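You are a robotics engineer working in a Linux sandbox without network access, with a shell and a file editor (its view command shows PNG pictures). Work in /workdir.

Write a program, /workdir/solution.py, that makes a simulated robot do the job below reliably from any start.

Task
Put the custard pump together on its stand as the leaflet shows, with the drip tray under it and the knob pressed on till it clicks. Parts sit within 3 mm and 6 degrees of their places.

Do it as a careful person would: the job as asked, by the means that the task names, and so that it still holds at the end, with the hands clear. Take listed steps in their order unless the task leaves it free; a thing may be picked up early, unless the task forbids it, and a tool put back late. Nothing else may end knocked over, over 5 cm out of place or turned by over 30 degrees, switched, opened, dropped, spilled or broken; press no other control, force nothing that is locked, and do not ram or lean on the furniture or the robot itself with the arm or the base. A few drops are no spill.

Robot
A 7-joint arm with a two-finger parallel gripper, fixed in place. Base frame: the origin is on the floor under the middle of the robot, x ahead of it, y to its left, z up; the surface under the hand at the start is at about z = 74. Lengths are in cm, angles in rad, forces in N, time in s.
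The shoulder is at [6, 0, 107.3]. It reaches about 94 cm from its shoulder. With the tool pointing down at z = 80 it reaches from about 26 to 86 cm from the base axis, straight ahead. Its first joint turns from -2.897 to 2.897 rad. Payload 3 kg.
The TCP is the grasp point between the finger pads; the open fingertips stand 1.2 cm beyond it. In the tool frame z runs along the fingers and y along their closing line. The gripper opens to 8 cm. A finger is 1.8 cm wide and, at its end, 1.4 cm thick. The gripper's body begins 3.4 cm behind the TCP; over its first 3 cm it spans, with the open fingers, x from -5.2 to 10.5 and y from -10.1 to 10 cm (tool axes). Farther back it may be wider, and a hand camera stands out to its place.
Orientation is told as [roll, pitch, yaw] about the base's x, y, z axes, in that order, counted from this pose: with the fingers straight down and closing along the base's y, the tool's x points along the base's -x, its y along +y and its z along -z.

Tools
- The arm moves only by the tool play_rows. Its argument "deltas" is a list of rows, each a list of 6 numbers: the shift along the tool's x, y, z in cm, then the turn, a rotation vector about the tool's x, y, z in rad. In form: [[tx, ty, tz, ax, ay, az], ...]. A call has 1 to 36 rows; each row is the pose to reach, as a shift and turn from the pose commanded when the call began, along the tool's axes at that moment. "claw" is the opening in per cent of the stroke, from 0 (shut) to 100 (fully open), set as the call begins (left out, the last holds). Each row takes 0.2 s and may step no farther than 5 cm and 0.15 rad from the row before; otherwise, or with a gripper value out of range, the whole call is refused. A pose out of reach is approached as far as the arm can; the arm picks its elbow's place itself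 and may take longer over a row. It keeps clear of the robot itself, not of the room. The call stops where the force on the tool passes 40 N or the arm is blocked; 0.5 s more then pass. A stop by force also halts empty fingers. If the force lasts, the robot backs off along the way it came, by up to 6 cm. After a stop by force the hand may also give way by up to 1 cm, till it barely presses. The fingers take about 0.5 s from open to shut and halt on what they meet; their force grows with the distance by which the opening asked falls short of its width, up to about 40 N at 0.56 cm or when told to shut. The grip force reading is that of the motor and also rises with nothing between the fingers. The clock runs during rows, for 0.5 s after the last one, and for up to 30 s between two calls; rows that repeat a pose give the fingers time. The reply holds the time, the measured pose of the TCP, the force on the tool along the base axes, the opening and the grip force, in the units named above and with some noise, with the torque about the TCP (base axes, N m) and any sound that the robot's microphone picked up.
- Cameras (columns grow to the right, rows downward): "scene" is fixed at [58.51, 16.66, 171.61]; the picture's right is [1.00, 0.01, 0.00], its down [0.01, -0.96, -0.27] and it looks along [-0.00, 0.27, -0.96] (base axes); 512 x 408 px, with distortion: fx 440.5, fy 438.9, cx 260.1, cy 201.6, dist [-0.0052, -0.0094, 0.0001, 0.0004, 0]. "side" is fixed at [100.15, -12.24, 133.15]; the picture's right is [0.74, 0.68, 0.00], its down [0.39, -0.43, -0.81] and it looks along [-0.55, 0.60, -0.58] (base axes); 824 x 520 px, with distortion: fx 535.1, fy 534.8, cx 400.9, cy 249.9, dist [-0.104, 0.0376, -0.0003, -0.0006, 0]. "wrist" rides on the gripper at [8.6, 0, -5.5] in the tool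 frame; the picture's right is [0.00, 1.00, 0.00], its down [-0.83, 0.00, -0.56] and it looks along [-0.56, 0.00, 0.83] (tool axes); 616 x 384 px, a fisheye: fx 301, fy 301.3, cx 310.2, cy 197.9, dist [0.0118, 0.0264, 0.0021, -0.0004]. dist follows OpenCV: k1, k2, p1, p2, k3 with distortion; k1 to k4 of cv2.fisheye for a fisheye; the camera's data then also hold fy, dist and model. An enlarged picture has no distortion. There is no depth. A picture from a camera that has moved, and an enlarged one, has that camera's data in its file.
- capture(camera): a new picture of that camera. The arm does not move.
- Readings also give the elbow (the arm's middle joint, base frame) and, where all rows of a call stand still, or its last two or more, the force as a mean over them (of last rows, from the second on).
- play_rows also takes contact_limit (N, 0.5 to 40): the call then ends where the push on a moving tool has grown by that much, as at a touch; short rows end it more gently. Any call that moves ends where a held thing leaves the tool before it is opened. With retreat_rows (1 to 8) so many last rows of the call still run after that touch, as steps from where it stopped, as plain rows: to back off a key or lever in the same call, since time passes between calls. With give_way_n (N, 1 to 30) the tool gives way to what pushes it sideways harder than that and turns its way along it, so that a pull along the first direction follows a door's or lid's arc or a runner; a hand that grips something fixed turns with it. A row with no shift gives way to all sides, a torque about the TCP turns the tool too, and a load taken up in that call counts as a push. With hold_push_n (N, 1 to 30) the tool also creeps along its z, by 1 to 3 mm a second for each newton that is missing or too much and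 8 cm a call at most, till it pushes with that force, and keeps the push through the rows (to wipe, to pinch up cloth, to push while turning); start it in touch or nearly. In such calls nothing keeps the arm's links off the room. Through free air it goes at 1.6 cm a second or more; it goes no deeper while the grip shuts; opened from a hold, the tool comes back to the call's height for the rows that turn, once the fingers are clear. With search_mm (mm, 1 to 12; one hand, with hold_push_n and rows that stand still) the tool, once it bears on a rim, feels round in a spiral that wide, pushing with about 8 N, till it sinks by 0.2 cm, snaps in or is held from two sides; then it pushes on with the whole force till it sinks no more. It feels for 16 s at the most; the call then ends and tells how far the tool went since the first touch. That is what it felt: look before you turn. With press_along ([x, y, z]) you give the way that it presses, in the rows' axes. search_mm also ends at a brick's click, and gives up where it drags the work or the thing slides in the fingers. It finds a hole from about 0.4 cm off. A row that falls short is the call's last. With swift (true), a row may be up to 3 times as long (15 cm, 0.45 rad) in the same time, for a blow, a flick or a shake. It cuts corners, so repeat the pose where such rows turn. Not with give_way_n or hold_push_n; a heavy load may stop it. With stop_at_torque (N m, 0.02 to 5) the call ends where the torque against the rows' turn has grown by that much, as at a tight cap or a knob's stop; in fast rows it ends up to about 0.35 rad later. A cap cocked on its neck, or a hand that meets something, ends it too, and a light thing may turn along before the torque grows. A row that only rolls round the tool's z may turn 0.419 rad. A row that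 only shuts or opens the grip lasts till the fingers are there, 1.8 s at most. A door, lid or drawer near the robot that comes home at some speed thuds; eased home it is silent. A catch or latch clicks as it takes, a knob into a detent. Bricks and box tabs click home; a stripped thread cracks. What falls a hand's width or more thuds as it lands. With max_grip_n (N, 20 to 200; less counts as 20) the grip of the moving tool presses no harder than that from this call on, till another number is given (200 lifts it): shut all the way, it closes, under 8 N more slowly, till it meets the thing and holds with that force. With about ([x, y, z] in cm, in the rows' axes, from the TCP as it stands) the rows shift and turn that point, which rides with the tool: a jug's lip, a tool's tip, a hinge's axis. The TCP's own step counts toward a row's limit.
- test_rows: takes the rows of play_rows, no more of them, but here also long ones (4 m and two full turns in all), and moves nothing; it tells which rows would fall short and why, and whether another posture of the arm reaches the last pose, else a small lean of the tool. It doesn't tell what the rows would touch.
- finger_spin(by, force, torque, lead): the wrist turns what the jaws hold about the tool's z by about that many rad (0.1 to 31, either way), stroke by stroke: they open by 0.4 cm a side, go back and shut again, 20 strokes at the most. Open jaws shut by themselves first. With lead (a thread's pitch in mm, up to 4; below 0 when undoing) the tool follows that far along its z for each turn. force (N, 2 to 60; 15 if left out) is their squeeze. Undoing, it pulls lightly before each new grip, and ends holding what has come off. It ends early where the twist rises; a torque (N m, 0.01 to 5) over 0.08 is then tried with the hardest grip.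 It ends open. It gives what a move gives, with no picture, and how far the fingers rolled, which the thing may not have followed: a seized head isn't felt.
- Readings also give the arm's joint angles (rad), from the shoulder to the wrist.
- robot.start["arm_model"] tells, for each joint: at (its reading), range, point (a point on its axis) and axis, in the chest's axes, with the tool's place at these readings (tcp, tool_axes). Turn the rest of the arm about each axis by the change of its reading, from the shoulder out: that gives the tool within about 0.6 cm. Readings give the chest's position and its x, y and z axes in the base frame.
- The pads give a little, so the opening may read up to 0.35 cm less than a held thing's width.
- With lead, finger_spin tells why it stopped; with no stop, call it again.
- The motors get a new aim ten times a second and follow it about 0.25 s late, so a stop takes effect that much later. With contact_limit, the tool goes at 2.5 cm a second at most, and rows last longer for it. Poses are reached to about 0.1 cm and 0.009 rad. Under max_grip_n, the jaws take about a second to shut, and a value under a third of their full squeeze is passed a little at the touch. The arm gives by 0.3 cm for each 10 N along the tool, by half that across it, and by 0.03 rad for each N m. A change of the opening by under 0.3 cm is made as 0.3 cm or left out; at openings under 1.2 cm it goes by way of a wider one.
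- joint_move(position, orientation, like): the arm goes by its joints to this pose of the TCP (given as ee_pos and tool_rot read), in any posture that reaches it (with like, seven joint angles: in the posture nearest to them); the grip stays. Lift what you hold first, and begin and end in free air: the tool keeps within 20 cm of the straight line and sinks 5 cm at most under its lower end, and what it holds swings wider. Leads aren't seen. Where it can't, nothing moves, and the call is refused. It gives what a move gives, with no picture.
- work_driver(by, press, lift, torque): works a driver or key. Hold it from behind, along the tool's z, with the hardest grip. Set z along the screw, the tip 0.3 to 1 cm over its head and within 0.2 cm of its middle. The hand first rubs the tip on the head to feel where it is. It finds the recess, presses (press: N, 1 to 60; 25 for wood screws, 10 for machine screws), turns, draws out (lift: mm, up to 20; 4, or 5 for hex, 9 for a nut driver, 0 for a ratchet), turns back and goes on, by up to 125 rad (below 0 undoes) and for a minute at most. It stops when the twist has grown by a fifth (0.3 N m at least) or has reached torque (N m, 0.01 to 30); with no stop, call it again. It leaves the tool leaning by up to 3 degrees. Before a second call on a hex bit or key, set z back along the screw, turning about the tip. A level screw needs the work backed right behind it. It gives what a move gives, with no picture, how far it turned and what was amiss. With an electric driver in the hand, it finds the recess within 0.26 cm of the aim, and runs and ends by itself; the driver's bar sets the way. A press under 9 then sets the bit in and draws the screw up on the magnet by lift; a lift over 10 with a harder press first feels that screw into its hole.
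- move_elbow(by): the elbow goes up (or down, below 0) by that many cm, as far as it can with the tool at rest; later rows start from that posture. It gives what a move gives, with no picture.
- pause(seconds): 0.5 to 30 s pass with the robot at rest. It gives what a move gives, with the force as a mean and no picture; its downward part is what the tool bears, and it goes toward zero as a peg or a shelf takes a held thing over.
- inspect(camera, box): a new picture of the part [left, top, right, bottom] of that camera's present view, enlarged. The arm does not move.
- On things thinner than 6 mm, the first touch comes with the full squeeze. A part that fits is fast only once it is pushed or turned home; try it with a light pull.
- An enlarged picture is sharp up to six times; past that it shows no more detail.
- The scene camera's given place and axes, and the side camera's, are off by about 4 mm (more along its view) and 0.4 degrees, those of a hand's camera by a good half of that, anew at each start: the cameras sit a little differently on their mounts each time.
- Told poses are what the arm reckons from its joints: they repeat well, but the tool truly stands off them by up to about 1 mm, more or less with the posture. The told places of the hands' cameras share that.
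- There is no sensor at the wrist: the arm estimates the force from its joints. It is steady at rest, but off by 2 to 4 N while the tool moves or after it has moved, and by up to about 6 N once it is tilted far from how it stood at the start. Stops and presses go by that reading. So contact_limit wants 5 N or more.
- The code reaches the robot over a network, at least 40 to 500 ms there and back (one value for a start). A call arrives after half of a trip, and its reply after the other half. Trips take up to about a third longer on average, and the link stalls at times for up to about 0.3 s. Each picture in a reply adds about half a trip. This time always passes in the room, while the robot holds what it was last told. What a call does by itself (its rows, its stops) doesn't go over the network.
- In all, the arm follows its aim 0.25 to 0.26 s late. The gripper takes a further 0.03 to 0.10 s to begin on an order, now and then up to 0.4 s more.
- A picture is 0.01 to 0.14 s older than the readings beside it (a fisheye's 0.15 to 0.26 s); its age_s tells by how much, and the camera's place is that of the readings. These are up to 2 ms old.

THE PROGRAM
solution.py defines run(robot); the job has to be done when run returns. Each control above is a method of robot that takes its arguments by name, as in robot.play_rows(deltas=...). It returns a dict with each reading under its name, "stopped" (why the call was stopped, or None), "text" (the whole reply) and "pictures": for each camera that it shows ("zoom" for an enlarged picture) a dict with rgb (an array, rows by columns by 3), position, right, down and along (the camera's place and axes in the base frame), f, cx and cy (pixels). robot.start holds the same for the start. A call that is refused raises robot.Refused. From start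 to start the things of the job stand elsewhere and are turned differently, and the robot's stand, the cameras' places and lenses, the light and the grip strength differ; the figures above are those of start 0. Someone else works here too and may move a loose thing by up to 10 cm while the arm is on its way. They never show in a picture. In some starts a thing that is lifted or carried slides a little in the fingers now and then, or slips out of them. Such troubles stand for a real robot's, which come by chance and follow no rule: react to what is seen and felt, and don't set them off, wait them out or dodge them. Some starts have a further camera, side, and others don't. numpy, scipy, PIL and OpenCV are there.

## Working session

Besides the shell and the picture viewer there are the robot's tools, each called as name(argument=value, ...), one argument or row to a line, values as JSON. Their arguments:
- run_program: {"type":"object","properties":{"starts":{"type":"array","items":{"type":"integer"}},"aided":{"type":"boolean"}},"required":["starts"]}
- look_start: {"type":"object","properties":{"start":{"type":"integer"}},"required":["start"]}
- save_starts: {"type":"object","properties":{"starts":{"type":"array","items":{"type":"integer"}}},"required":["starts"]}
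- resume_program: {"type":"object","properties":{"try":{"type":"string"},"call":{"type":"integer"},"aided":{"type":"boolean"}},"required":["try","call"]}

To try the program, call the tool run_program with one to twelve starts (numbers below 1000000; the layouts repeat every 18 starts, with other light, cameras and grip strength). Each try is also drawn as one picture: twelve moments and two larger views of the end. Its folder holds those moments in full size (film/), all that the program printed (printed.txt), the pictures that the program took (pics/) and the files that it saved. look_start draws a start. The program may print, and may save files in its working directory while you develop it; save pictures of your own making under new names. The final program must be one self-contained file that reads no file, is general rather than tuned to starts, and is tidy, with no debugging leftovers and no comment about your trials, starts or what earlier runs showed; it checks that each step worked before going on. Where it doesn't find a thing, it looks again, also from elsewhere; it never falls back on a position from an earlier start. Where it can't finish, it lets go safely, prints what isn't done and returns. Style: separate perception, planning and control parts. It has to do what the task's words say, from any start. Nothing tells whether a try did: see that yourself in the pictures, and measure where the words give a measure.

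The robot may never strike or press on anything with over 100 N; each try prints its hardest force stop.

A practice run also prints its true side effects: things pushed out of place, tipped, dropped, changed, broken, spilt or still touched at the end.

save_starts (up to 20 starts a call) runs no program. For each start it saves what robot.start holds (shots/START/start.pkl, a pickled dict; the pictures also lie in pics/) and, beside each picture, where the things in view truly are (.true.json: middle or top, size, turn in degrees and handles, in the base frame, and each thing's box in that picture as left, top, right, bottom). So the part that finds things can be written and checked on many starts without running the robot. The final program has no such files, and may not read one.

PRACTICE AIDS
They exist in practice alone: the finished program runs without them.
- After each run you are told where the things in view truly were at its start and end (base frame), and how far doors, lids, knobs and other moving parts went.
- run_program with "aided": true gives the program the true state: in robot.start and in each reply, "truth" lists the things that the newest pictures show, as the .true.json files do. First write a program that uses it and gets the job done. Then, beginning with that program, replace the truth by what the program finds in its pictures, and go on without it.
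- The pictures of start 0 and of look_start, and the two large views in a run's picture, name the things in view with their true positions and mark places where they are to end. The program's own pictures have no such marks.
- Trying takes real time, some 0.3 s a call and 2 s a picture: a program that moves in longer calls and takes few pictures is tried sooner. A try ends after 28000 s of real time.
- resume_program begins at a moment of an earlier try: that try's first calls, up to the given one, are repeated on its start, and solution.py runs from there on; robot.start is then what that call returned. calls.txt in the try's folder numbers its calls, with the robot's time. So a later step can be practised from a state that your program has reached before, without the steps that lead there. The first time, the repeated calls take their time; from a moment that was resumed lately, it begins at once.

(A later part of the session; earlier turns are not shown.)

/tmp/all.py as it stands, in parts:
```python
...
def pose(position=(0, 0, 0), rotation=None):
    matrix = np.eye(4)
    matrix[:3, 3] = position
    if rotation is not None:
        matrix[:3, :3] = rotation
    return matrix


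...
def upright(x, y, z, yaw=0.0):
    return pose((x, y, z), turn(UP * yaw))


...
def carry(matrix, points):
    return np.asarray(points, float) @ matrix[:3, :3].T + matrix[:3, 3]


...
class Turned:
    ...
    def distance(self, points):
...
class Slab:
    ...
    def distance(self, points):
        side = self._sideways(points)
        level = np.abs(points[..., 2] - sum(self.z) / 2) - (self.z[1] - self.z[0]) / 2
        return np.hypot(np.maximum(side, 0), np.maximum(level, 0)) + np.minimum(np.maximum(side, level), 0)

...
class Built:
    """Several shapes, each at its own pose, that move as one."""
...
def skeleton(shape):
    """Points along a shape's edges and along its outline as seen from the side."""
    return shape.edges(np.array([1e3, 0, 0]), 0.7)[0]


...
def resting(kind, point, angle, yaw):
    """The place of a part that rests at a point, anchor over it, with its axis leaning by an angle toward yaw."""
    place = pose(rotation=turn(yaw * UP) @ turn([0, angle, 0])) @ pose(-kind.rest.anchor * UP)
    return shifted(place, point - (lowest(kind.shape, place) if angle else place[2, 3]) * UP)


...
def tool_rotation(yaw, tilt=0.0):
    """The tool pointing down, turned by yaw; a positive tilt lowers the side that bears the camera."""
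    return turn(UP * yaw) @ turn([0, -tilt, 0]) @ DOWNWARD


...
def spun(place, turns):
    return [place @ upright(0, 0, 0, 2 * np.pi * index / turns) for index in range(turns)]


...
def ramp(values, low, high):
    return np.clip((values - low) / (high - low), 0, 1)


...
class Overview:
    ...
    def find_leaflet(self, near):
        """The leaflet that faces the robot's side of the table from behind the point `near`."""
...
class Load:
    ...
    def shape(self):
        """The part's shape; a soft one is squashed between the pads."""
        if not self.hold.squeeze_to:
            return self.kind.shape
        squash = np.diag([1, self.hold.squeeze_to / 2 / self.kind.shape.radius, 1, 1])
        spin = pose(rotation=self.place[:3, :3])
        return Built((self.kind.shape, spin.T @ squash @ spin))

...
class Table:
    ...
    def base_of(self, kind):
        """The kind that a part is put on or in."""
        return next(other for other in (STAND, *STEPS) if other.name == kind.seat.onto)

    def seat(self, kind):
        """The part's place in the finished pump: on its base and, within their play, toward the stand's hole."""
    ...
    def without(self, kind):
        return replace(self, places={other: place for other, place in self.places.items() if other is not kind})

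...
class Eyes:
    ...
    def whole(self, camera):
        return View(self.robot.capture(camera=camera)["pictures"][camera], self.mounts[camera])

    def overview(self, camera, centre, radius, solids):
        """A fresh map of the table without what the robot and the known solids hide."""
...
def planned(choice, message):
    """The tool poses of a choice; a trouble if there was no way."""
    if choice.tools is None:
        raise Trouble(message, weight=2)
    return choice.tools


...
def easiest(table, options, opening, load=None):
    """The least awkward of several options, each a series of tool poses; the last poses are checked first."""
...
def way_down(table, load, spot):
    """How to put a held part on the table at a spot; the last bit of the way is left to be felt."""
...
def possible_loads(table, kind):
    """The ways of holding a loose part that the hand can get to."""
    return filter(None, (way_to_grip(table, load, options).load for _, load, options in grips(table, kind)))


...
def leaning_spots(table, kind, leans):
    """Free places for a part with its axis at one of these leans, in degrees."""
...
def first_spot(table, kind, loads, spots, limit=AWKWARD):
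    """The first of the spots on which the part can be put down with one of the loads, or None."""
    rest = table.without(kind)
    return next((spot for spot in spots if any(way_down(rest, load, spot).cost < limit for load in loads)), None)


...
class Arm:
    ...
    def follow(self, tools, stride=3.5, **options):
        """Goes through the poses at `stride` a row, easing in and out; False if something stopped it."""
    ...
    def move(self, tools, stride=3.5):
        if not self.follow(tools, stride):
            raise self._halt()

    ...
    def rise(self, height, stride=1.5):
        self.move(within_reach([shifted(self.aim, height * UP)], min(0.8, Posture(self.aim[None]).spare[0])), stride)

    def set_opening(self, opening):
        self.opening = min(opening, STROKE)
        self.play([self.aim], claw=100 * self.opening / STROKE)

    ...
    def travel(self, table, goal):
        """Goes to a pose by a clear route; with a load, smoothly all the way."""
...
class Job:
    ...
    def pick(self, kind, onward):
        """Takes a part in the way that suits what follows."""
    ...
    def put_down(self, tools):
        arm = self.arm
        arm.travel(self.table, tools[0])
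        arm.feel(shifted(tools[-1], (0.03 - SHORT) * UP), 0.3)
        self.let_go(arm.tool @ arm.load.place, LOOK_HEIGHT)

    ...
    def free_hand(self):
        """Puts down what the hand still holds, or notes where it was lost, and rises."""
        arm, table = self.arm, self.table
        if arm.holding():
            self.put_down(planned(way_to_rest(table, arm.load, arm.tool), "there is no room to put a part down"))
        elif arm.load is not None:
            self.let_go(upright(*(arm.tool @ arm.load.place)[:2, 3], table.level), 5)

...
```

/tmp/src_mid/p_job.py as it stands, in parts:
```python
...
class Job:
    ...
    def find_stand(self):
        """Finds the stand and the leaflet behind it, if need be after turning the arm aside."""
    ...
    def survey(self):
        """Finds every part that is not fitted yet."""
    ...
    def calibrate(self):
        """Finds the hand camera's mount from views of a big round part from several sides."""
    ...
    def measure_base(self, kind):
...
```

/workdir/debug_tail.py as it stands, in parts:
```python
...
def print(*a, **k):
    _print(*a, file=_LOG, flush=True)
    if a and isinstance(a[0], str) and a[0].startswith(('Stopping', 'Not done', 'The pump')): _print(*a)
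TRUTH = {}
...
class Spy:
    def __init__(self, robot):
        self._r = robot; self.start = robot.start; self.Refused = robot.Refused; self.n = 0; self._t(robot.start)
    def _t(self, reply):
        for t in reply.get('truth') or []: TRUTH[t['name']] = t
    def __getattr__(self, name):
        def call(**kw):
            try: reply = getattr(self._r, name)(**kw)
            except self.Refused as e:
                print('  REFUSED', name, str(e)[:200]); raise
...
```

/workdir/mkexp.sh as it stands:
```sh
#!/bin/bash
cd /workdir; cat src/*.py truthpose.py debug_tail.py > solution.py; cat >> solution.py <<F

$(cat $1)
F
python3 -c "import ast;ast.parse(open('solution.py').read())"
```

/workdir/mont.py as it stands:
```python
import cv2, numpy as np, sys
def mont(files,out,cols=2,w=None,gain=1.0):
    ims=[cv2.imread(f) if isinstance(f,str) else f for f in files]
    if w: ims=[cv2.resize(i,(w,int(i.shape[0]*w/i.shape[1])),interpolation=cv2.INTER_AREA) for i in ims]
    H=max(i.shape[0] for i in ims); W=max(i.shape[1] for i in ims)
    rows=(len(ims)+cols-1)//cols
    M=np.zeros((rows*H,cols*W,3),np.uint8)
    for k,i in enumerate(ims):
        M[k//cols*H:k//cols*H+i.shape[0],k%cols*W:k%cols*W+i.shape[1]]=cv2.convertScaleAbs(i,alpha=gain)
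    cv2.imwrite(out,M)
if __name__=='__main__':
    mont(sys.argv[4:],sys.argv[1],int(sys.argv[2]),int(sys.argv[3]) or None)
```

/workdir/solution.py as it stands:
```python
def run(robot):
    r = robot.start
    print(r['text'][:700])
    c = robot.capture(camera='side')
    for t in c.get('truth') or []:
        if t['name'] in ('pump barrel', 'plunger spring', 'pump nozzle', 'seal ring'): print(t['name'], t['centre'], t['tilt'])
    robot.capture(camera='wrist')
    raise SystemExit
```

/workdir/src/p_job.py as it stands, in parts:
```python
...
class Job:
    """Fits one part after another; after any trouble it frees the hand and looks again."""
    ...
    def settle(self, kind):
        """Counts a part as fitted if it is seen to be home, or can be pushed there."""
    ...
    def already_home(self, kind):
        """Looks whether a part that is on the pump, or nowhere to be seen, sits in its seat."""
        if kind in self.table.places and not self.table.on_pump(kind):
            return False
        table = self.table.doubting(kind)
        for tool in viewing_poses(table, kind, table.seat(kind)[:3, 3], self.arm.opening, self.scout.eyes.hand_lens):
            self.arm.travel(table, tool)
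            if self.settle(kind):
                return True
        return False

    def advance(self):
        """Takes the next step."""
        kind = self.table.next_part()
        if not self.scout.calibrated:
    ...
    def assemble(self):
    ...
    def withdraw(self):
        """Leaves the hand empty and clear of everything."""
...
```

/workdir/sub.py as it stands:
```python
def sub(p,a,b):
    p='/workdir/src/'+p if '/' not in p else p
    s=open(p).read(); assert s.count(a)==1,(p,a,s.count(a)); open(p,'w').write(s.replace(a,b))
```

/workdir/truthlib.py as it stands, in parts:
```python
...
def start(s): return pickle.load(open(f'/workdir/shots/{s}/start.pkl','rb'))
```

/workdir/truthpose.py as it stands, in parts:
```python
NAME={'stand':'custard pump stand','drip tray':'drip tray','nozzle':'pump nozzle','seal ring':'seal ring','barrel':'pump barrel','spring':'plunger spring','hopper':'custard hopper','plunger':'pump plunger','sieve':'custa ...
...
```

```bash
cd /workdir; cat src/h_eyes.py; cat sub.py truthpose.py; cat exp_drop.py
```

```text
# ======================================================================================
# Perception: taking pictures and measuring single things
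# ======================================================================================

class Eyes:
    """The cameras, with the corrections found for their mounts."""

    def __init__(self, robot, arm):
        self.robot, self.arm = robot, arm
        self.lenses = robot.start["pictures"]
        self.mounts = {camera: np.eye(4) for camera in self.lenses}
        self.fixed = [camera for camera in ("scene", "side") if camera in self.lenses]
        self.on_tool = inverse(arm.tool) @ View(self.lenses["wrist"]).told

    def lens(self, camera, tool=None):
        """A view without a fresh picture, for working out what a camera would show."""
        view = View(self.lenses[camera], self.mounts[camera])
        if camera == "wrist":
            view.camera = (self.arm.tool if tool is None else tool) @ self.on_tool @ self.mounts[camera]
        return view

    def hand_lens(self, tool):
        return self.lens("wrist", tool)

    def zoom(self, camera, points, margin, solids=()):
        """An enlarged view of points, with a margin in cm round them; solids and fingers may hide some of it."""
        lens, centre = self.lens(camera), np.mean(points, axis=0)
        pixels = np.clip(lens.project(points), 0, lens.size)
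        low, high = pixels.min(axis=0), pixels.max(axis=0)
        half = np.clip((high - low).max() / 2 + margin * lens.scale(centre), 24, lens.size.min() / 2)
        middle = np.clip((low + high) / 2, half, lens.size - half)
        box = np.int32(np.r_[middle - half, middle + half]).tolist()
        view = View(self.robot.inspect(camera=camera, box=box)["pictures"]["zoom"], self.mounts[camera])
        ray = centre + np.outer(np.arange(0, 25, 1.5), unit(view.eye - centre))
        near = [(shape, place) for shape, place in [*solids, *finger_screens(self.arm.width, self.arm.tool)]
                if shape.distance(carry(inverse(place), ray)).min() < 7.5]
        view.screens = Built(*near) if near else None
        return view

    def close(self, camera, shape, place, margin, solids=()):
        return self.zoom(camera, carry(place, skeleton(shape)), margin, solids)

    def realign(self, camera, shift):
        """Corrects a fixed camera whose findings were off by a shift."""
        view = self.lens(camera)
        self.mounts[camera] = inverse(view.told) @ shifted(view.camera, shift)

    def whole(self, camera):
        return View(self.robot.capture(camera=camera)["pictures"][camera], self.mounts[camera])

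    def overview(self, camera, centre, radius, solids):
        """A fresh map of the table without what the robot and the known solids hide."""
        overview, tool = Overview(self.whole(camera), centre, radius), self.arm.tool
        if camera != "wrist":
            overview.blank(np.vstack([Posture(tool[None]).balls()[0], placed(hand_balls(STROKE), tool[None])[0]]))
        for shape, place in solids + finger_screens(self.arm.width, tool):
            overview.cover(shape, place)
        return overview

    def find(self, camera, overview, kind, before=None):
        """Where the kind stands, or None. A new place has to hold up in an enlarged picture."""
        matches = [match for match in overview.find(kind) if match.score > 0.7 * kind.look.least]
        if before is not None and any(same_place(kind, match.place, before) for match in matches):
            return before
        confirmed = []
        for match in matches:
            if match.score > matches[0].score - 0.2 or not confirmed:
                view = self.close(camera, kind.shape, match.place, 2.5)
                near = Overview(view, match.place[:3, 3], 4 + 2 * kind.look.outer, overview.grey)
                rivals = [found.score for rival in rivals_of(kind) for found in near.find(rival, 1)
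                          if gap(found.place, match.place)[0] < 2.5]
                confirmed += [found for found in near.find(kind, 1) if found.score > max([kind.look.least, *rivals])]
        return best_of(confirmed).place if confirmed else None

    def find_in_holder(self, camera, holder):
        """The plunger's place in either of the holder's pockets, or None."""
        places = [place @ pose(POCKET) for place in spun(holder, 2)]
        view = self.zoom(camera, np.vstack([carry(place, skeleton(PLUNGER.shape)) for place in places]), 1.5)
        matches = []
        for place in places:
            view.screens = Built((HOLDER.shape, place @ pose(-POCKET)))
            matches.append(measure_resting(view, PLUNGER, place, 0.3))
        best = best_of(matches)
        return upright(*best.place[:3, 3], heading(best.place[:3, 3] - holder[:3, 3])) if best.score > 0.15 else None


def rivals_of(kind):
    """The other kinds that it could be taken for."""
    return [other for other in (*STEPS, TARTLET) if other is not kind and other.look.colour == kind.look.colour
            and abs(other.look.outer - kind.look.outer) < 1.5]


def same_place(kind, first, second):
    distance, angle = gap(first, second)
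    return distance < 0.9 and lean(second) < 0.2 and (kind is not TRAY or angle < 0.1)


def clear_score(kind):
    """The score of a fit that leaves no doubt; the spring's thin turns never score as well as solid edges."""
    return 0.19 if kind is SPRING else 0.3


def measure_resting(view, kind, place, span):
    """Fits a thing that rests as it did at a place, but may have been shifted along the table."""
    spinning = kind is SPRING and is_upright(place)
    turning = 0.4 if spinning else 0.1 * (kind.look.turns > 1 or not is_upright(place))
    return locate(view, kind.shape, spun(place, 8 if spinning else 1), span, np.array([1, 1, 0.03, 0, 0, turning]))


def is_gone(view, kind, place):
    """Whether a view shows a thing's place well, and no such thing there."""
    middle = carry(inverse(view.camera), middle_of(kind.shape, place))
    return (np.linalg.norm(middle) < 30 and unit(middle)[2] > 0.6
            and Tracing(view, kind.shape, place).share > (0.2 if kind is STAND else 0.5)
            and measure_resting(view, kind, place, 1.0).score < 0.5 * clear_score(kind))


def attitudes(kind, point, step):
    """Places of a part at a point, with its axis pointing every way; more finely for the ways it rests by itself."""
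    leans = [(angle, step) for angle in np.arange(step, (0.53 if kind.rest.reversible else 0.97) * np.pi, step)]
    leans += [(np.radians(own), step / 2) for own in kind.rest.leans]
    places = [resting(kind, point, angle, yaw) for angle, apart in leans
              for yaw in np.linspace(0, 2 * np.pi, int(2 * np.pi * np.sin(angle) / apart) + 1, endpoint=False)]
    return [spot for place in places if lean(place) < 0.6 for spot in spun(place, 36)] if kind is TRAY else places


def plausible(views, kind, shape, place, level):
    """A fit scored by the edges that show; less where it is hidden, lies within other things or is not held up."""
    tracings = [Tracing(view, shape, place) for view in views]
    shares = np.array([tracing.share for tracing in tracings])
    scores = np.array([tracing.agreement(place, place[None], 1.5)[0] for tracing in tracings])
    points = carry(place, skeleton(shape))
    room = np.min([points[:, 2] - level] + [view.screens.distance(points) for view in views if view.screens], axis=0)
    feet = np.float32(points[room < 0.45, :2])
    weight = carry(place, kind.rest.anchor * UP)[:2].tolist()
    overhang = -cv2.pointPolygonTest(cv2.convexHull(feet), weight, True) if len(feet) else np.inf
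    return Match(place, scores @ shares / np.maximum(shares, 0.6).sum() - 0.2 * max(-room.min() - 0.35, 0)
                 - 0.08 * ramp(overhang, 0.5, 1.5))


def measure_fallen(views, kind, point, level):
    """Fits a part that may stand, lie or lean in any way near a point."""
    rough = kind.shape.sleeve() if kind is SPRING else kind.shape
    reach = np.linalg.norm(skeleton(rough) - kind.rest.anchor * UP, axis=1).max()
    pitch = 0.3 if reach < 4 else 0.5
    for view in views:
        view.heed = Overview(view, point, reach + 4).colours[kind.rest.colour.replace("white", "steel")]
    guesses = attitudes(kind, point, np.clip(2.2 * pitch / reach, 0.15, 0.3))
    found, step = scan(views, rough, guesses, np.eye(3)[:2], 3.0, keep=24, lifts=(0, 0.7, 1.4, 2.1), pitch=pitch)
    slack = np.array([0.5, 0.5, 0.4, 0.2, 0.2, 0.2])
    for keep in (5, 1):
        places = [polish(views, rough, match.place, slack, pose(middle_of(rough, match.place)), 2 + 1.5 * step).place
                  for match in found]
        found = ranked(plausible(views, kind, rough, place, level) for place in places)[:keep]
    place = min(ends(kind, found[0].place), key=lean)
    if lean(place) < 0.07 and place[2, 3] < level + 0.25:
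        place = upright(*middle_of(rough, place)[:2], level, heading(place[:, 0])) @ pose(-bounds(rough)[0] * [1, 1, 0])
    if kind is SPRING:
        return best_of(polish(views, kind.shape, start, np.array([0.1, 0.1, 0.15, 0.02, 0.02, 0.4]), start)
                       for start in spun(place, 8))
    return Match(place, found[0].score)


def measure_held(view, load, tool):
    """Fits a part in the hand, which may have slid along the pads or swung between them."""
    shape = load.shape()
    if load.seen is None:
        return polish([view], shape, tool @ load.place, np.array([0.1, 0.1, 0.1, 0.01, 0.012, 0.004]), tool, 12.0)
    start, sagging = tool @ load.seen.place, load.kind is HOPPER
    sideways = 0.0 if load.hold.snug else 0.1
    near = polish([view], shape, start, np.array([sideways, 0.01, 0.1, 0.01 * sagging, 0.012, 0]), tool, 12.0)
    if near.score > 0.85 * max(load.seen.score, clear_score(load.kind)):
        return near
    pads = tool @ pose(PAD_PIVOT * UP)
    swung = [nudged(start, pads, np.array([0, 0, 0, sag, swing, 0])) for sag in ((0, -0.06, 0.06) if sagging else (0,))
             for swing in (0, -0.07, 0.07, -0.15, 0.15, -0.3, 0.3, -0.5, 0.5)]
    slid, _ = scan([view], shape, [shifted(place, -0.8 * UP) for place in swung], tool[:3, [0, 2]].T, 1.2, keep=5)
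    slack = np.array([0.08, 0.02 + 0.1 * sagging, 0.08, 0.05 * sagging, 0.05, 0.03 * sagging])
    fits = [polish([view], shape, place, slack, pads, 10.0) for place in swung[:5] + [match.place for match in slid]]
    shown = Tracing(view, shape, start).share + 1e-6

    def merit(fit):
        slide, swing = gap(pads, fit.place @ inverse(start) @ pads)
        in_view = min(1.25 * Tracing(view, shape, fit.place).share / shown, 1)
        return fit.score * in_view - 0.1 * min(slide, 0.6) - 0.25 * swing

    far = max(fits, key=merit)
    return far if merit(far) > near.score + 0.04 else near


def measure_seated(view, kind, seat):
    """Fits a part that is at its seat or has stuck on the way there."""
    if kind is TRAY:
        on_rails = [nudged(seat, seat, np.array([0, 0, 0.3, 0, roll, 0])) for roll in (-0.075, 0.075)]
        found, step = scan([view], kind.shape, [seat, *on_rails], seat[:3, :2].T, 0.8, keep=6)
        slack = np.array([0.2, 0.2, 0.05, 0.02, 0.01, 0.03])
    else:
        leaning = 0.1 if kind is PLUNGER else 0.0
        places = np.array([nudged(seat, seat, np.array([0, 0, rise, x, y, 0]))
                           for x, y in itertools.product(np.arange(-leaning, leaning + 0.01, 0.02), repeat=2)
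                           for rise in np.arange(-1.0, kind.seat.travel + 0.5, 0.08)])
        scores = Tracing(view, kind.shape, seat).agreement(seat, places, 3.0)
        found, step = [Match(places[scores.argmax()], 0.0), Match(seat, 0.0)], 4.0
        slack = np.array([0.08, 0.08, 0.3, 0.04, 0.04, 0])
    return best_of(polish([view], kind.shape, match.place, slack, pose(match.place[:3, 3]), 2 + 1.5 * step)
                   for match in found)


def measure_rod(view, place):
    """Fits the plunger, which may lean about its foot."""
    foot = pose(place[:3, 3])
    guesses = np.array([foot @ pose(rotation=turn([x, y, 0]))
                        for x, y in itertools.product(np.arange(-0.12, 0.13, 0.01), repeat=2)])
    start = guesses[Tracing(view, PLUNGER.shape, foot).agreement(foot, guesses, 4.0).argmax()]
    return polish([view], PLUNGER.shape, start, np.array([0.1, 0.1, 0.03, 0.05, 0.05, 0]), foot, 10.0)


def colour_shares(view, colour, place, radii):
    """For circles round a pose's z axis, how much of each shows a colour."""
    rays = np.array([spot[:3, 0] for spot in spun(place, 36)])
    pixels = view.project(place[:3, 3] + np.array(radii)[:, None, None] * rays)
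    return sample(colour_maps(view.rgb, np.full(3, 100))[colour], pixels).mean(axis=1)


def ring_is_near(view, place):
    return colour_shares(view, "red", place @ pose(0.4 * UP), [0.5, 1.0, 1.5]).max() > 0.15


def spring_is_in(view, barrel):
    """Whether the barrel's mouth shows green, with none of it standing over the rim."""
    *mouth, rim = colour_shares(view, "green", barrel @ pose(BARREL.shape.height * UP), [0.4, 0.7, 1.0, 1.55])
    return np.mean(mouth) > 0.3 and rim < 0.1
def sub(p,a,b):
    p='/workdir/src/'+p if '/' not in p else p
    s=open(p).read(); assert s.count(a)==1,(p,a,s.count(a)); open(p,'w').write(s.replace(a,b))
NAME={'stand':'custard pump stand','drip tray':'drip tray','nozzle':'pump nozzle','seal ring':'seal ring','barrel':'pump barrel','spring':'plunger spring','hopper':'custard hopper','plunger':'pump plunger','sieve':'custard sieve','lid':'hopper lid','knob':'plunger knob','parts holder':'pump parts holder'}
def true_place(k,t):
    P=upright(*t['centre'][:2],t['foot_top_z'][0],np.radians(t['yaw']))
    return P@pose((0,1.6,0)) if k is TRAY else P
def drop(job, kind, rng):
    arm, table = job.arm, job.table
    job.pick(kind, lambda rest, load: way_in(table.at_step(kind).without(kind), load))
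    goal = way_in(table.at_step(kind), arm.load).tools[0]
    path = np.vstack(route(table, arm.aim, goal, arm.opening, arm.load))
    cut = max(2, int(len(path) * rng.uniform(0.15, 0.75)))
    speed = int(rng.integers(1, 3))
    rows = list(path[speed - 1::speed]); first = max(1, cut // speed)
    print('DROPPING', kind.name, 'at', rows[first - 1][:3, 3].round(1), 'speed', speed)
    try:
        arm.move(rows[:first])
        tail = [blend(arm.aim, path[min(cut + 2, len(path) - 1)], s) for s in (0.2, 0.45, 0.7, 1, 1)]
        arm.opening = min(arm.width + 1.2, 8)
        arm.play(tail, claw=100 * arm.opening / 8)
    except Trouble as e: print('   real slip', e)
    job.let_go(upright(*(arm.tool @ arm.load.place)[:2, 3], table.level), 3)
def _run(robot):
    job = Job(robot); table = job.table
    rng = np.random.default_rng(int(abs(robot.start['ee_pos'][0] * 1000 + robot.start['pictures']['scene']['f'] * 10)) + SEED)
    job.scout.find_stand(); job.scout.survey(); job.scout.calibrate()
    for kind in rng.permutation(np.array(DROP, object)):
        if kind not in table.places: continue
        try:
            if not np.isfinite(fitting_cost(table, kind)) or not graspable(table, kind): print('RESULT', kind.name, 'skipped'); continue
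            drop(job, kind, rng)
        except Trouble as e: print('Looking again (before drop):', e)
        unsure, story, n0 = True, [], SPY.n
        for attempt in range(6):
            try:
                if unsure:
                    job.free_hand(); job.scout.survey(job.handled); unsure = False
                t = TRUTH[NAME[kind.name]]; story.append('%s/%s' % (t['tilt'], round(t['foot_top_z'][0] - 74, 1)))
                if kind not in table.places: story.append('MISSING %s' % t['centre']); break
                if is_upright(table.places[kind]) and graspable(table, kind): story.append('OK'); break
                t0 = time.process_time()
                pickle.dump(({k.name: p for k, p in table.places.items()}, [p for _, p in table.others], table.ground, table.level), open('table_%03d_%s.pkl' % (SPY.n, kind.name.split()[-1]), 'wb'))
                move = next(((m, s) for m in sorted(table.loose(), key=lambda o: gap(table.places[o], table.places[kind])[0]) if (m is kind or hinders(table, m, kind)) and (s := set_aside(table, m, kind)) is not None), None)
                print('   planned', move and (move[0].name, move[1][:3, 3].round(1), round(np.degrees(lean(move[1])))), 'cpu %.0f' % (time.process_time() - t0))
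                if move is None: story.append('NO PLAN graspable=%s' % graspable(table, kind)); break
                if move[0] is not kind: story.append('move ' + move[0].name)
                job.put_aside(*move)
            except Trouble as e:
                print('Looking again:', e); story.append('[%s]' % e); unsure = True
        print('RESULT', kind.name, '#%d-%d' % (n0, SPY.n), ' > '.join(story))
        if unsure:
            job.free_hand(); job.scout.survey(job.handled)
        if kind not in table.places: globals()['STEPS'] = tuple(k for k in STEPS)
SEED = 0
DROP = [NOZZLE, RING, BARREL, SPRING, HOPPER, PLUNGER, SIEVE, LID, KNOB, TRAY]
```

```bash
cd /workdir; python3 - <<'E'
from sub import sub
sub('p_job.py','''        """Looks whether a part that is on the pump, or nowhere to be seen, sits in its seat."""
''','''        """Looks whether a part that is on the pump, or nowhere to be seen, sits in its seat.

        A missing part may also have gone with its base.
        """
''')
sub('p_job.py','''            if self.settle(kind):
                return True
        return False
''','''            if self.settle(kind):
                return True
        if kind not in self.table.places:
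            self.handled = self.table.base_of(kind)
            self.scout.measure_base(kind)
        return False
''')
sub('/workdir/debug_tail.py','''        self._r = robot; self.start = robot.start; self.Refused = robot.Refused; self.n = 0; self._t(robot.start)
''','''        self._r = robot; self.start = robot.start; self.Refused = robot.Refused; self.n = 0; self._t(robot.start)
        if 'scene' not in self.start['pictures'] or 'wrist' not in self.start['pictures']:
            self.start = dict(robot.pause(seconds=0.5)); self.start['pictures'] = {}
            for c in ('scene', 'side', 'wrist'):
                try: r = robot.capture(camera=c); self.start['pictures'][c] = r['pictures'][c]; self._t(r)
                except robot.Refused: pass
''')
E
cat > exp_resume86.py <<'E'
def _run(robot):
    job = Job(robot); table = job.table; scout = job.scout
    scout.find_stand()
    for k in STEPS[:4]:
        table.places[k] = table.seat(k); table.fitted.append(k)
    table.places[SPRING] = table.seat(SPRING)
    scout.survey(); scout.calibrate()
    scout.find_stand = lambda: None
    job.handled = SPRING
    try: job.assemble()
    except (Impasse, *job.troubles) as reason: print(f"Stopping: {reason}.")
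    job.withdraw(); print('The pump', [k.name for k in table.fitted])
E
./mkexp.sh exp_resume86.py
```

```text
(no output)
```

resume_program(
  try="042_start86",
  call=201,
  aided=true,
)

```text
start 86: the program ran to its end; ended at 1070 s after 359 calls; force stops 0; side effects: none; picture: runs/046_start86/film.png
truly, at the start (base frame, cm): custard pump stand middle [59.2, 48.0, 77.8], turned -42.0 degrees; drip tray middle [48.1, 34.5, 74.9], turned 66.0 degrees; pump nozzle middle [63.5, 32.3, 76.4], turned -13.0 degrees; seal ring middle [66.1, 11.5, 74.4], turned 79.0 degrees; pump barrel middle [71.1, 27.0, 76.6], turned -96.0 degrees; plunger spring middle [59.5, 28.8, 75.3], turned 50.0 degrees; custard hopper middle [40.8, 61.7, 77.6], turned -151.0 degrees; pump plunger middle [73.4, 37.2, 80.1], turned -34.0 degrees; custard sieve middle [26.8, 53.6, 75.0], turned 51.0 degrees; hopper lid middle [35.7, 43.4, 75.3], turned -59.0 degrees; plunger knob middle [61.3, 21.3, 75.3], turned 82.0 degrees; tartlet middle [73.8, 5.2, 75.5], turned 135.0 degrees; tartlet middle [79.8, 11.2, 75.5], turned -175.0 degrees
truly, at the end (base frame, cm): custard pump stand middle [59.3, 48.0, 77.8], turned -41.0 degrees; drip tray middle [56.9, 45.3, 76.4], turned -42.0 degrees; seal ring middle [58.0, 46.4, 82.0], turned 123.0 degrees; pump barrel middle [58.0, 46.4, 85.0], turned -80.0 degrees; plunger spring middle [58.0, 46.4, 85.1], turned -133.0 degrees; custard hopper middle [58.0, 46.5, 89.8], turned -168.0 degrees; pump plunger middle [57.9, 46.4, 92.0], turned -15.0 degrees; custard sieve middle [58.0, 46.4, 91.9], turned 21.0 degrees; hopper lid middle [58.0, 46.5, 94.1], turned -73.0 degrees; plunger knob middle [57.9, 46.4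, 97.9], turned 113.0 degrees; custard pump leaflet middle [78.3, 61.2, 87.3], turned -50.0 degrees; pump parts holder middle [71.1, 38.8, 75.1], turned -34.0 degrees
The pump ['drip tray', 'nozzle', 'seal ring', 'barrel', 'spring', 'hopper', 'plunger', 'sieve', 'lid', 'knob']
```

```bash
cd /workdir; grep -a "^Looking\|^Stopping\|^SURVEY\|^PUT_ASIDE\|^FIT\|HOME\|fallen\|MISSING\|preparation (" runs/046_start86/log.txt | cut -c1-140 | head -50; python3 - <<'E'
import re
for s in (90,91):
    L=open(f'/workdir/runs/042_start{s}/calls.txt').read().split('\n')
    print(s,[l for l in L if 'capture' in l][:60:1][8:26])
E
ls runs/042_start91/pics | grep -v json | tr '\n' ' ' | sed 's/.png//g'
```

```text
SURVEY None (after #9)
SURVEY spring (after #39)
   fallen spring 0.00 lead [58.1 46.5 83.8] err [ 0.35 10.16 11.71] tilt 61.9/90 cpu 24
   fallen spring 0.00 lead [58.1 46.5 87.6] err [-0.44 12.04 13.14] tilt 61.4/90 cpu 18
   placed spring MISSING
   HOME False spring [56.2, 33.0, 75.5] [74.3, 76.8] 90
   HOME False spring [56.2, 33.0, 75.5] [74.3, 76.8] 90
Looking again: the barrel is not where it was.
SURVEY barrel (after #80)
   fallen barrel 0.07 lead [58.1 46.5 82.4] err [ 3.91 12.73  9.78] tilt 89.8/90 cpu 21
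   fallen barrel 0.29 lead [56.2 33.  74. ] err [-0.02  0.03 -0.03] tilt 89.7/90 cpu 20
   placed spring MISSING
   preparation ('barrel', array([53.2, 30.4, 74. ]), 0) cpu 2.8
PUT_ASIDE barrel (after #116)
FIT barrel (after #136)
   HOME True barrel [58.0, 46.5, 85.0] [82.4, 87.6] 180
   HOME False spring [52.6, 35.2, 75.1] [73.7, 76.5] 90
   HOME False spring [52.6, 35.2, 75.1] [73.7, 76.5] 90
SURVEY spring (after #164)
   fallen spring 0.19 lead [52.6 35.3 74. ] err [-0.14  0.07 -0.04] tilt 86.1/90 cpu 18
   preparation ('spring', array([50.7, 32.4, 74.4]), 24) cpu 6.1
PUT_ASIDE spring (after #183)
SURVEY spring (after #203)
   fallen spring 0.27 lead [49.9 32.7 74. ] err [-0.02  0.02  0.01] tilt 0.7/0 cpu 12
FIT spring (after #219)
   HOME True spring [58.0, 46.4, 85.1] [83.8, 86.4] 0
FIT hopper (after #240)
   HOME True hopper [58.0, 46.5, 89.8] [86.2, 93.4] 0
FIT plunger (after #262)
   HOME True plunger [57.9, 46.4, 92.0] [86.4, 97.6] 0
FIT sieve (after #285)
   HOME True sieve [58.0, 46.4, 91.9] [90.8, 93.1] 1
FIT lid (after #308)
   HOME True lid [58.0, 46.5, 94.1] [92.8, 95.4] 0
FIT knob (after #331)
   HOME True knob [57.9, 46.4, 97.9] [96.6, 99.3] 0
90 ['65 106.7 s capture', '79 162.4 s capture', '85 173.2 s capture', '88 185.9 s capture', '97 210.6 s capture', '103 220.6 s capture', '107 231.4 s capture', '122 259.0 s capture', '128 268.4 s capture', '132 273.7 s capture', '144 293.4 s capture', '150 301.6 s capture', '154 306.6 s capture', '168 327.9 s capture', '174 336.9 s capture', '178 342.7 s capture', '190 361.3 s capture', '199 378.5 s capture']
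91 ['75 131.3 s capture', '79 139.8 s capture', '91 161.8 s capture', '97 173.8 s capture', '101 182.1 s capture', '114 203.1 s capture', '120 211.6 s capture', '124 216.9 s capture', '136 237.7 s capture', '147 256.5 s capture', '148 257.9 s capture', '151 261.2 s capture', '163 297.4 s capture', '169 307.4 s capture', '173 313.9 s capture', '185 332.8 s capture', '191 341.3 s capture', '195 346.6 s capture']
000_scene 000_side 000_wrist 001_scene 002_zoom 003_scene 007_scene 008_scene 009_zoom 010_zoom 011_zoom 012_zoom 013_zoom 015_zoom 016_zoom 017_zoom 018_zoom 019_zoom 020_zoom 022_zoom 027_zoom 031_zoom 035_zoom 037_zoom 042_zoom 047_zoom 051_zoom 058_zoom 059_wrist 064_zoom 067_wrist 070_zoom 071_zoom 072_wrist 081_zoom 085_zoom 086_wrist 091_zoom 093_wrist 097_zoom 098_zoom 099_wrist 108_zoom 112_zoom 113_wrist 118_zoom 120_wrist 123_zoom 124_zoom 125_wrist 133_zoom 139_zoom 140_wrist 144_zoom 147_wrist 149_zoom 150_zoom 151_wrist 159_zoom 164_zoom 165_wrist 177_scene 178_scene 179_zoom 180_zoom 181_side 182_zoom 187_zoom 190_zoom 194_zoom 195_wrist 199_zoom 201_wrist 204_zoom 205_zoom 206_wrist 213_zoom 218_zoom 219_wrist 223_zoom 225_wrist 227_zoom 228_zoom 229_wrist 237_zoom 241_zoom 242_wrist 247_zoom 249_wrist 251_zoom 252_zoom 253_wrist 261_zoom 265_zoom 266_wrist 270_zoom 273_wrist 275_zoom 276_zoom 277_wrist 284_zoom 290_zoom 291_wrist 295_zoom 297_wrist 299_zoom 300_zoom 301_wrist 309_zoom 313_zoom 314_wrist 319_zoom 321_wrist 323_zoom 324_zoom 325_wrist 332_zoom 
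```

```bash
cd /workdir; ls runs/042_start90/pics | grep -v json | tr '\n' ' ' | sed 's/.png//g' | cut -c500-1100; P=runs/042_start91/pics; python3 mont.py /tmp/m.png 3 420 $P/164_zoom.png $P/165_wrist.png $P/187_zoom.png $P/008_scene.png $P/178_scene.png $P/195_wrist.png
```

```text
st 140_zoom 146_zoom 147_wrist 151_zoom 154_wrist 156_zoom 157_zoom 158_wrist 166_zoom 170_zoom 171_wrist 176_zoom 178_wrist 180_zoom 181_zoom 182_wrist 190_zoom 196_zoom 197_wrist 202_zoom 204_wrist 206_zoom 207_zoom 208_wrist 216_zoom 220_zoom 221_wrist 231_scene 232_scene 233_zoom 234_zoom 235_side 236_zoom 240_zoom 244_zoom 248_zoom 249_wrist 253_zoom 255_wrist 257_zoom 258_zoom 259_wrist 267_zoom 272_zoom 273_wrist 277_zoom 279_wrist 290_scene 291_scene 292_zoom 293_zoom 294_zoom 295_side 296_zoom 302_zoom 304_zoom 308_zoom 309_wrist 313_zoom 315_wrist 317_zoom 318_zoom 319_wrist 327_zoom 
```

View /tmp/m.png

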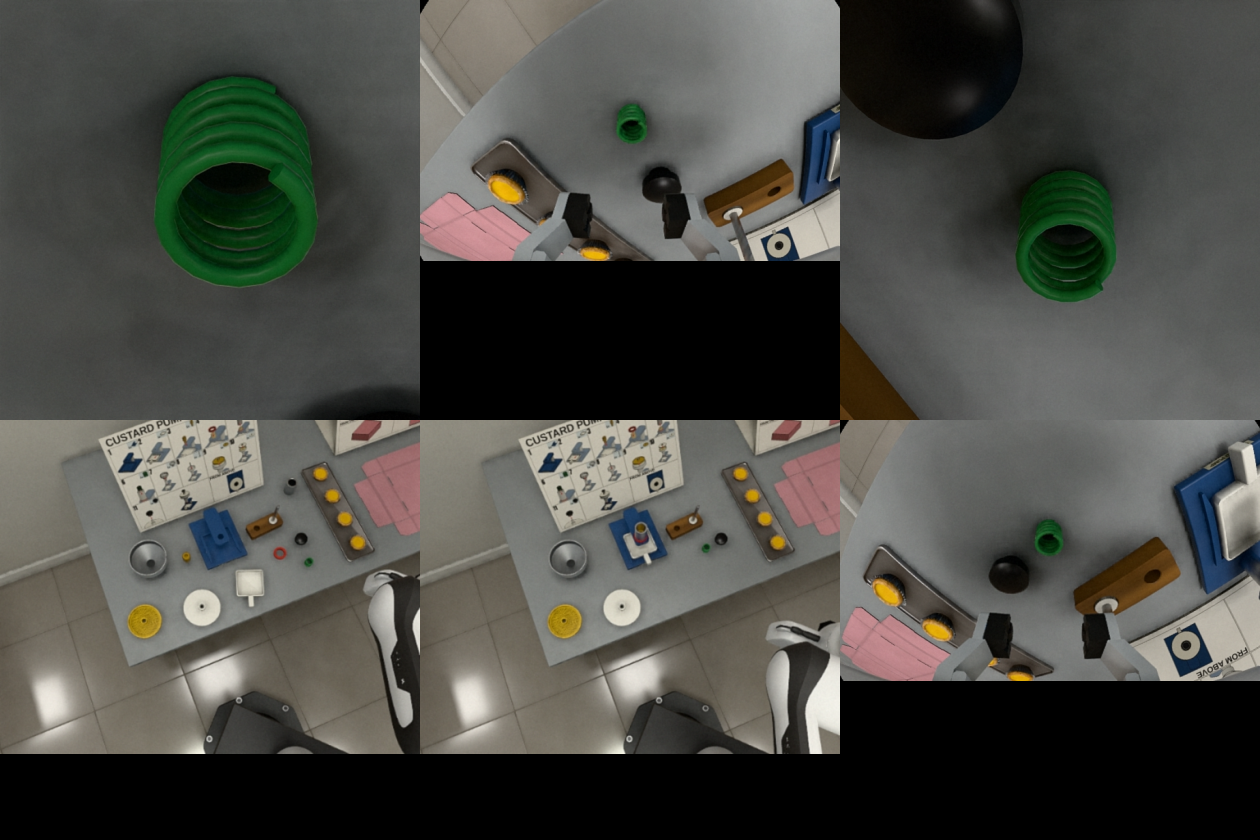

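```bash
cd /workdir; tail -5 runs/037_start83/calls.txt; cat runs/037_start83/printed.txt | head; ls runs/037_start83/pics | grep zoom.png | tail -8; P=runs/037_start83/pics; python3 mont.py /tmp/m.png 3 420 $(ls $P/*zoom.png | tail -2) $(ls $P/*scene.png | tail -1)
```

```text
389 726.5 s play_rows
390 731.7 s joint_move
391 733.5 s play_rows
392 733.7 s inspect
393 746.9 s play_rows
Looking again: the barrel is not as it was.
Looking again: the sieve has slipped out of the fingers.
Looking again: the lid has slipped out of the fingers.
Looking again: the lid cannot be reached.
Looking again: the lid cannot be reached.
Looking again: the lid cannot be reached.
Looking again: the lid cannot be reached.
Looking again: the lid cannot be reached.
Stopping: the lid cannot be reached.
Not done: fitting the lid, knob.
412_zoom.png
414_zoom.png
417_zoom.png
421_zoom.png
427_zoom.png
429_zoom.png
432_zoom.png
436_zoom.png
```

View /tmp/m.png

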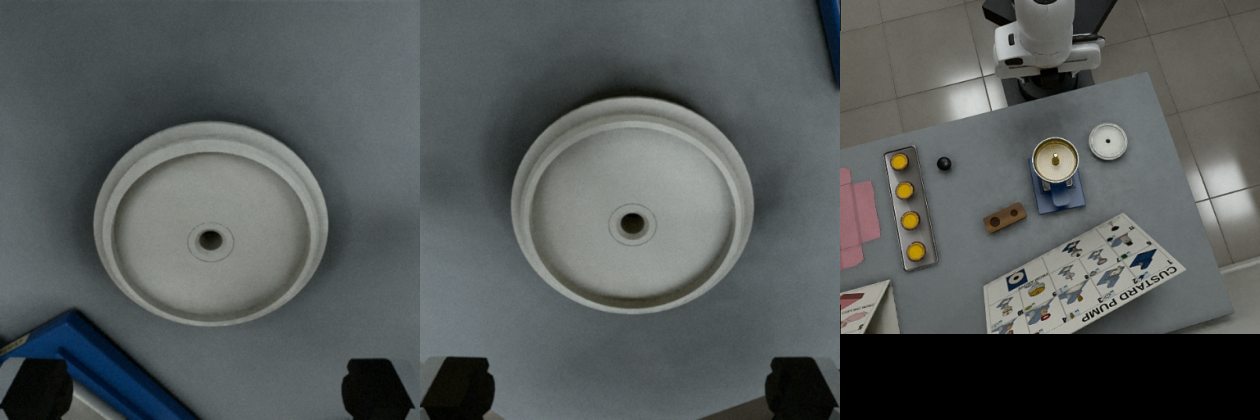

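```bash
cd /workdir; cat > exp_flip.py <<'E'
def tipping(kind, opening, t0, t1, k, shrink):
    R = kind.shape.radius
    reach = R + np.sqrt(R * R - opening ** 2 / 4)
    corner = pose((-FINGER_HALF_WIDTH, 0, -FINGERTIP))
    low = 0.2 + 2 * FINGER_HALF_WIDTH * np.sin(t0)
    def tool(x, z, t): return pose((x, 0, z), tool_rotation(0, -t)) @ corner
    out = [tool(reach - R + 1.5, low + 5, t0), tool(reach - R + 1.5, low, t0)]
    a0 = low / reach
    for a in np.linspace(a0, 2.0, 14):
        l = reach - 0.5 - shrink * ramp(a, 0.5, 1.3)
        out.append(tool(-R - k * min(a - a0, 1.0) + l * np.cos(a), l * np.sin(a), t0 + (t1 - t0) * ramp(a, a0, 0.5)))
    return np.array(out)
def truth_of(job, kind):
    job.scout.eyes.whole('scene'); job.scout.eyes.whole('wrist'); t = TRUTH[NAME[kind.name]]
    job.table.places[kind] = resting(kind, np.r_[t['centre'][:2], job.table.level], np.pi * (t['tilt'] > 90), 0)
    return t
def invert(job, kind):
    arm, table = job.arm, job.table
    loads = list(possible_loads(table, kind))
    spot = first_spot(table, kind, loads, leaning_spots(table, kind, (105,)), 40)
    job.pick(kind, lambda rest, load: way_down(rest, load, spot))
    job.put_down(planned(way_down(table, arm.load, spot), 'x'))
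def _run(robot):
    job = Job(robot); table = job.table; arm = job.arm
    job.scout.find_stand()
    for k in STEPS[:7]:
        table.places[k] = table.seat(k); table.fitted.append(k)
    job.scout.survey(); job.scout.calibrate()
    for kind, par in TRIALS:
        try:
            for _ in range(2):
                if truth_of(job, kind)['tilt'] < 90: invert(job, kind); arm.robot.pause(seconds=3)
            t = truth_of(job, kind)
            if t['tilt'] < 90: print('RESULT not inverted'); continue
            path = tipping(kind, *par); centre = np.r_[t['centre'][:2], table.level]
            solids = Built(*table.solids([kind]))
            frames = [f for f in spun(pose(centre), 24) if solids.distance(carry(f, skeleton(kind.shape) - [2 * kind.shape.radius + 2, 0, 0])).min() > 0.5
                      and cv2.pointPolygonTest(table.ground, carry(f, [-2 * kind.shape.radius - 2, 0, 0])[:2].tolist(), True) > 0]
            tools = planned(easiest(table.without(kind), [f @ path for f in frames], par[0]), 'no way')
            arm.set_opening(par[0]); arm.travel(table, tools[0]); arm.move(tools[1:2], 1.0)
            story = []
            for a, b in ((2, 5), (5, 9), (9, 16)):
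                ok = arm.follow(tools[a:b], 0.5); u = truth_of(job, kind); story.append((ok, u['tilt'], round(np.linalg.norm(np.subtract(u['centre'], t['centre'])[:2]), 1)))
            arm.rise(4); arm.robot.pause(seconds=2); u = truth_of(job, kind)
            print('RESULT', kind.name, par, t['tilt'], story, u['tilt'], np.linalg.norm(np.subtract(u['centre'], t['centre'])[:2]).round(1))
        except Trouble as e: print('RESULT', e); job.free_hand()
TRIALS = [(k, p) for k in (LID, SIEVE) for p in ((3, 0.35, 0.85, 1.5, 1.2), (5, 0.35, 0.85, 1.5, 1.2), (3, 0.35, 0.6, 1.0, 1.2))]
E
./mkexp.sh exp_flip.py; grep -n "" runs/042_start88/calls.txt | sed -n 185,205p | cut -d: -f2 | tr '\n' ';'; echo;  sed -n 185,225p runs/042_start95/calls.txt | tr '\n' ';'; grep -n "def ramp" -A3 src/*.py; grep -n "def spun" -A3 src/*.py
```

```text
185 335.3 s play_rows;186 335.6 s capture;187 341.0 s play_rows;188 341.2 s inspect;189 341.8 s inspect;190 342.5 s capture;191 344.3 s play_rows;192 346.1 s play_rows;193 348.5 s play_rows;194 350.2 s play_rows;195 351.4 s play_rows;196 353.8 s play_rows;197 354.1 s inspect;198 357.5 s play_rows;199 359.7 s joint_move;200 361.1 s joint_move;201 364.4 s play_rows;202 364.7 s inspect;203 365.4 s capture;204 367.4 s play_rows;205 370.4 s play_rows;
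185 344.8 s inspect;186 345.6 s capture;187 348.3 s play_rows;188 351.4 s play_rows;189 352.6 s play_rows;190 352.9 s inspect;191 355.3 s play_rows;192 355.7 s capture;193 360.9 s play_rows;194 361.2 s inspect;195 361.9 s inspect;196 362.7 s capture;197 364.8 s play_rows;198 366.7 s play_rows;199 369.2 s play_rows;200 371.0 s play_rows;201 372.2 s play_rows;202 374.7 s play_rows;203 375.0 s inspect;204 378.6 s play_rows;205 381.1 s joint_move;206 384.5 s play_rows;207 384.9 s inspect;208 385.7 s capture;209 387.7 s play_rows;210 390.7 s play_rows;211 391.9 s play_rows;212 392.2 s inspect;213 394.6 s play_rows;214 394.9 s capture;215 400.3 s play_rows;216 400.6 s inspect;217 402.7 s inspect;218 403.4 s capture;219 405.5 s play_rows;220 407.3 s play_rows;221 409.8 s play_rows;222 413.8 s play_rows;223 415.0 s play_rows;224 417.9 s play_rows;225 418.2 s inspect;src/f_find.py:7:def ramp(values, low, high):
src/f_find.py-8-    return np.clip((values - low) / (high - low), 0, 1)
src/f_find.py-9-
src/f_find.py-10-
src/e_fit.py:83:def spun(place, turns):
src/e_fit.py-84-    return [place @ upright(0, 0, 0, 2 * np.pi * index / turns) for index in range(turns)]
src/e_fit.py-85-
src/e_fit.py-86-
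```

resume_program(
  try="042_start95",
  call=203,
  aided=true,
)

```text
start 95: the program ran to its end; ended at 395 s after 14 calls; force stops 0; side effects: none; picture: runs/047_start95/film.png
truly, at the start (base frame, cm): custard pump stand middle [63.6, 35.3, 77.8], turned -45.0 degrees; drip tray middle [62.8, 8.4, 74.9], turned 40.0 degrees; pump nozzle middle [70.2, 24.5, 76.4], turned -136.0 degrees; seal ring middle [76.5, 8.9, 74.4], turned 7.0 degrees; pump barrel middle [68.5, 13.9, 76.6], turned -47.0 degrees; plunger spring middle [54.6, 19.4, 75.3], turned -117.0 degrees; custard hopper middle [52.5, 51.3, 77.6], turned 114.0 degrees; pump plunger middle [81.0, 28.8, 80.1], turned -33.0 degrees; custard sieve middle [34.0, 43.3, 75.0], turned 7.0 degrees; hopper lid middle [43.7, 30.1, 75.3], turned -73.0 degrees; plunger knob middle [73.7, 17.0, 75.3], turned -72.0 degrees
truly, at the end (base frame, cm): custard pump stand middle [63.6, 35.3, 77.8], turned -45.0 degrees; drip tray middle [61.1, 32.8, 76.4], turned -45.0 degrees; seal ring middle [62.3, 33.9, 82.0], turned 21.0 degrees; pump barrel middle [62.2, 34.0, 85.0], turned -31.0 degrees; custard hopper middle [62.2, 33.9, 89.8], turned 99.0 degrees; pump plunger middle [62.3, 33.9, 92.0], turned -31.0 degrees; custard sieve middle [34.0, 43.3, 75.0], turned 7.0 degrees; hopper lid middle [43.7, 30.1, 75.3], turned -73.0 degrees; plunger knob middle [73.7, 17.0, 75.3], turned -72.0 degrees
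<run_path>.Impasse: the stand is not to be seen
```

```bash
cd /workdir; d=$(ls -d runs/* | tail -1); echo $d; grep -a "RESULT\|Error" $d/log.txt | cut -c1-200
```

```text
runs/047_start95
```

```bash
cd /workdir; python3 - <<'E'
from sub import sub
sub('/workdir/exp_flip.py','''    job.scout.find_stand()
''','''    from_truth(job)
''')
open('truthpose.py','a').write('''def from_truth(job):
    table = job.table; t = TRUTH['custard pump stand']
    table.places[STAND] = place = upright(*t['centre'][:2], 74, np.radians(t['yaw']))
    table.others.append((LEAFLET, job.scout.eyes.overview('scene', place[:3, 3], 48, []).find_leaflet(place[:3, 3]).place))
''')
E
./mkexp.sh exp_flip.py
```

```text
(no output)
```

resume_program(
  try="042_start95",
  call=203,
  aided=true,
)

```text
start 95: the program ran to its end; ended at 668 s after 168 calls; force stops 0; side effects: none; picture: runs/048_start95/film.png
truly, at the start (base frame, cm): custard pump stand middle [63.6, 35.3, 77.8], turned -45.0 degrees; drip tray middle [62.8, 8.4, 74.9], turned 40.0 degrees; pump nozzle middle [70.2, 24.5, 76.4], turned -136.0 degrees; seal ring middle [76.5, 8.9, 74.4], turned 7.0 degrees; pump barrel middle [68.5, 13.9, 76.6], turned -47.0 degrees; plunger spring middle [54.6, 19.4, 75.3], turned -117.0 degrees; custard hopper middle [52.5, 51.3, 77.6], turned 114.0 degrees; pump plunger middle [81.0, 28.8, 80.1], turned -33.0 degrees; custard sieve middle [34.0, 43.3, 75.0], turned 7.0 degrees; hopper lid middle [43.7, 30.1, 75.3], turned -73.0 degrees; plunger knob middle [73.7, 17.0, 75.3], turned -72.0 degrees
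truly, at the end (base frame, cm): custard pump stand middle [63.6, 35.3, 77.8], turned -45.0 degrees; drip tray middle [61.1, 32.8, 76.4], turned -45.0 degrees; seal ring middle [62.3, 33.9, 82.0], turned 21.0 degrees; pump barrel middle [62.2, 34.0, 85.0], turned -31.0 degrees; custard hopper middle [62.2, 33.9, 89.8], turned 99.0 degrees; pump plunger middle [62.3, 33.9, 92.0], turned -31.0 degrees; custard sieve middle [30.8, 31.6, 75.0], turned 74.0 degrees; hopper lid middle [41.3, 24.3, 75.3], turned 177.0 degrees; plunger knob middle [73.7, 17.0, 75.3], turned -72.0 degrees
```

```bash
cd /workdir; d=$(ls -d runs/* | tail -1); echo $d; grep -a "RESULT\|Error" $d/log.txt | cut -c1-200
```

```text
runs/048_start95
RESULT no way
RESULT no way
RESULT lid (3, 0.35, 0.6, 1.0, 1.2) 180 [(True, 160, np.float64(0.9)), (True, 180, np.float64(0.5)), (True, 180, np.float64(0.5))] 180 0.5
RESULT the sieve is not as it was
RESULT the sieve is not as it was
RESULT the sieve is not as it was
```

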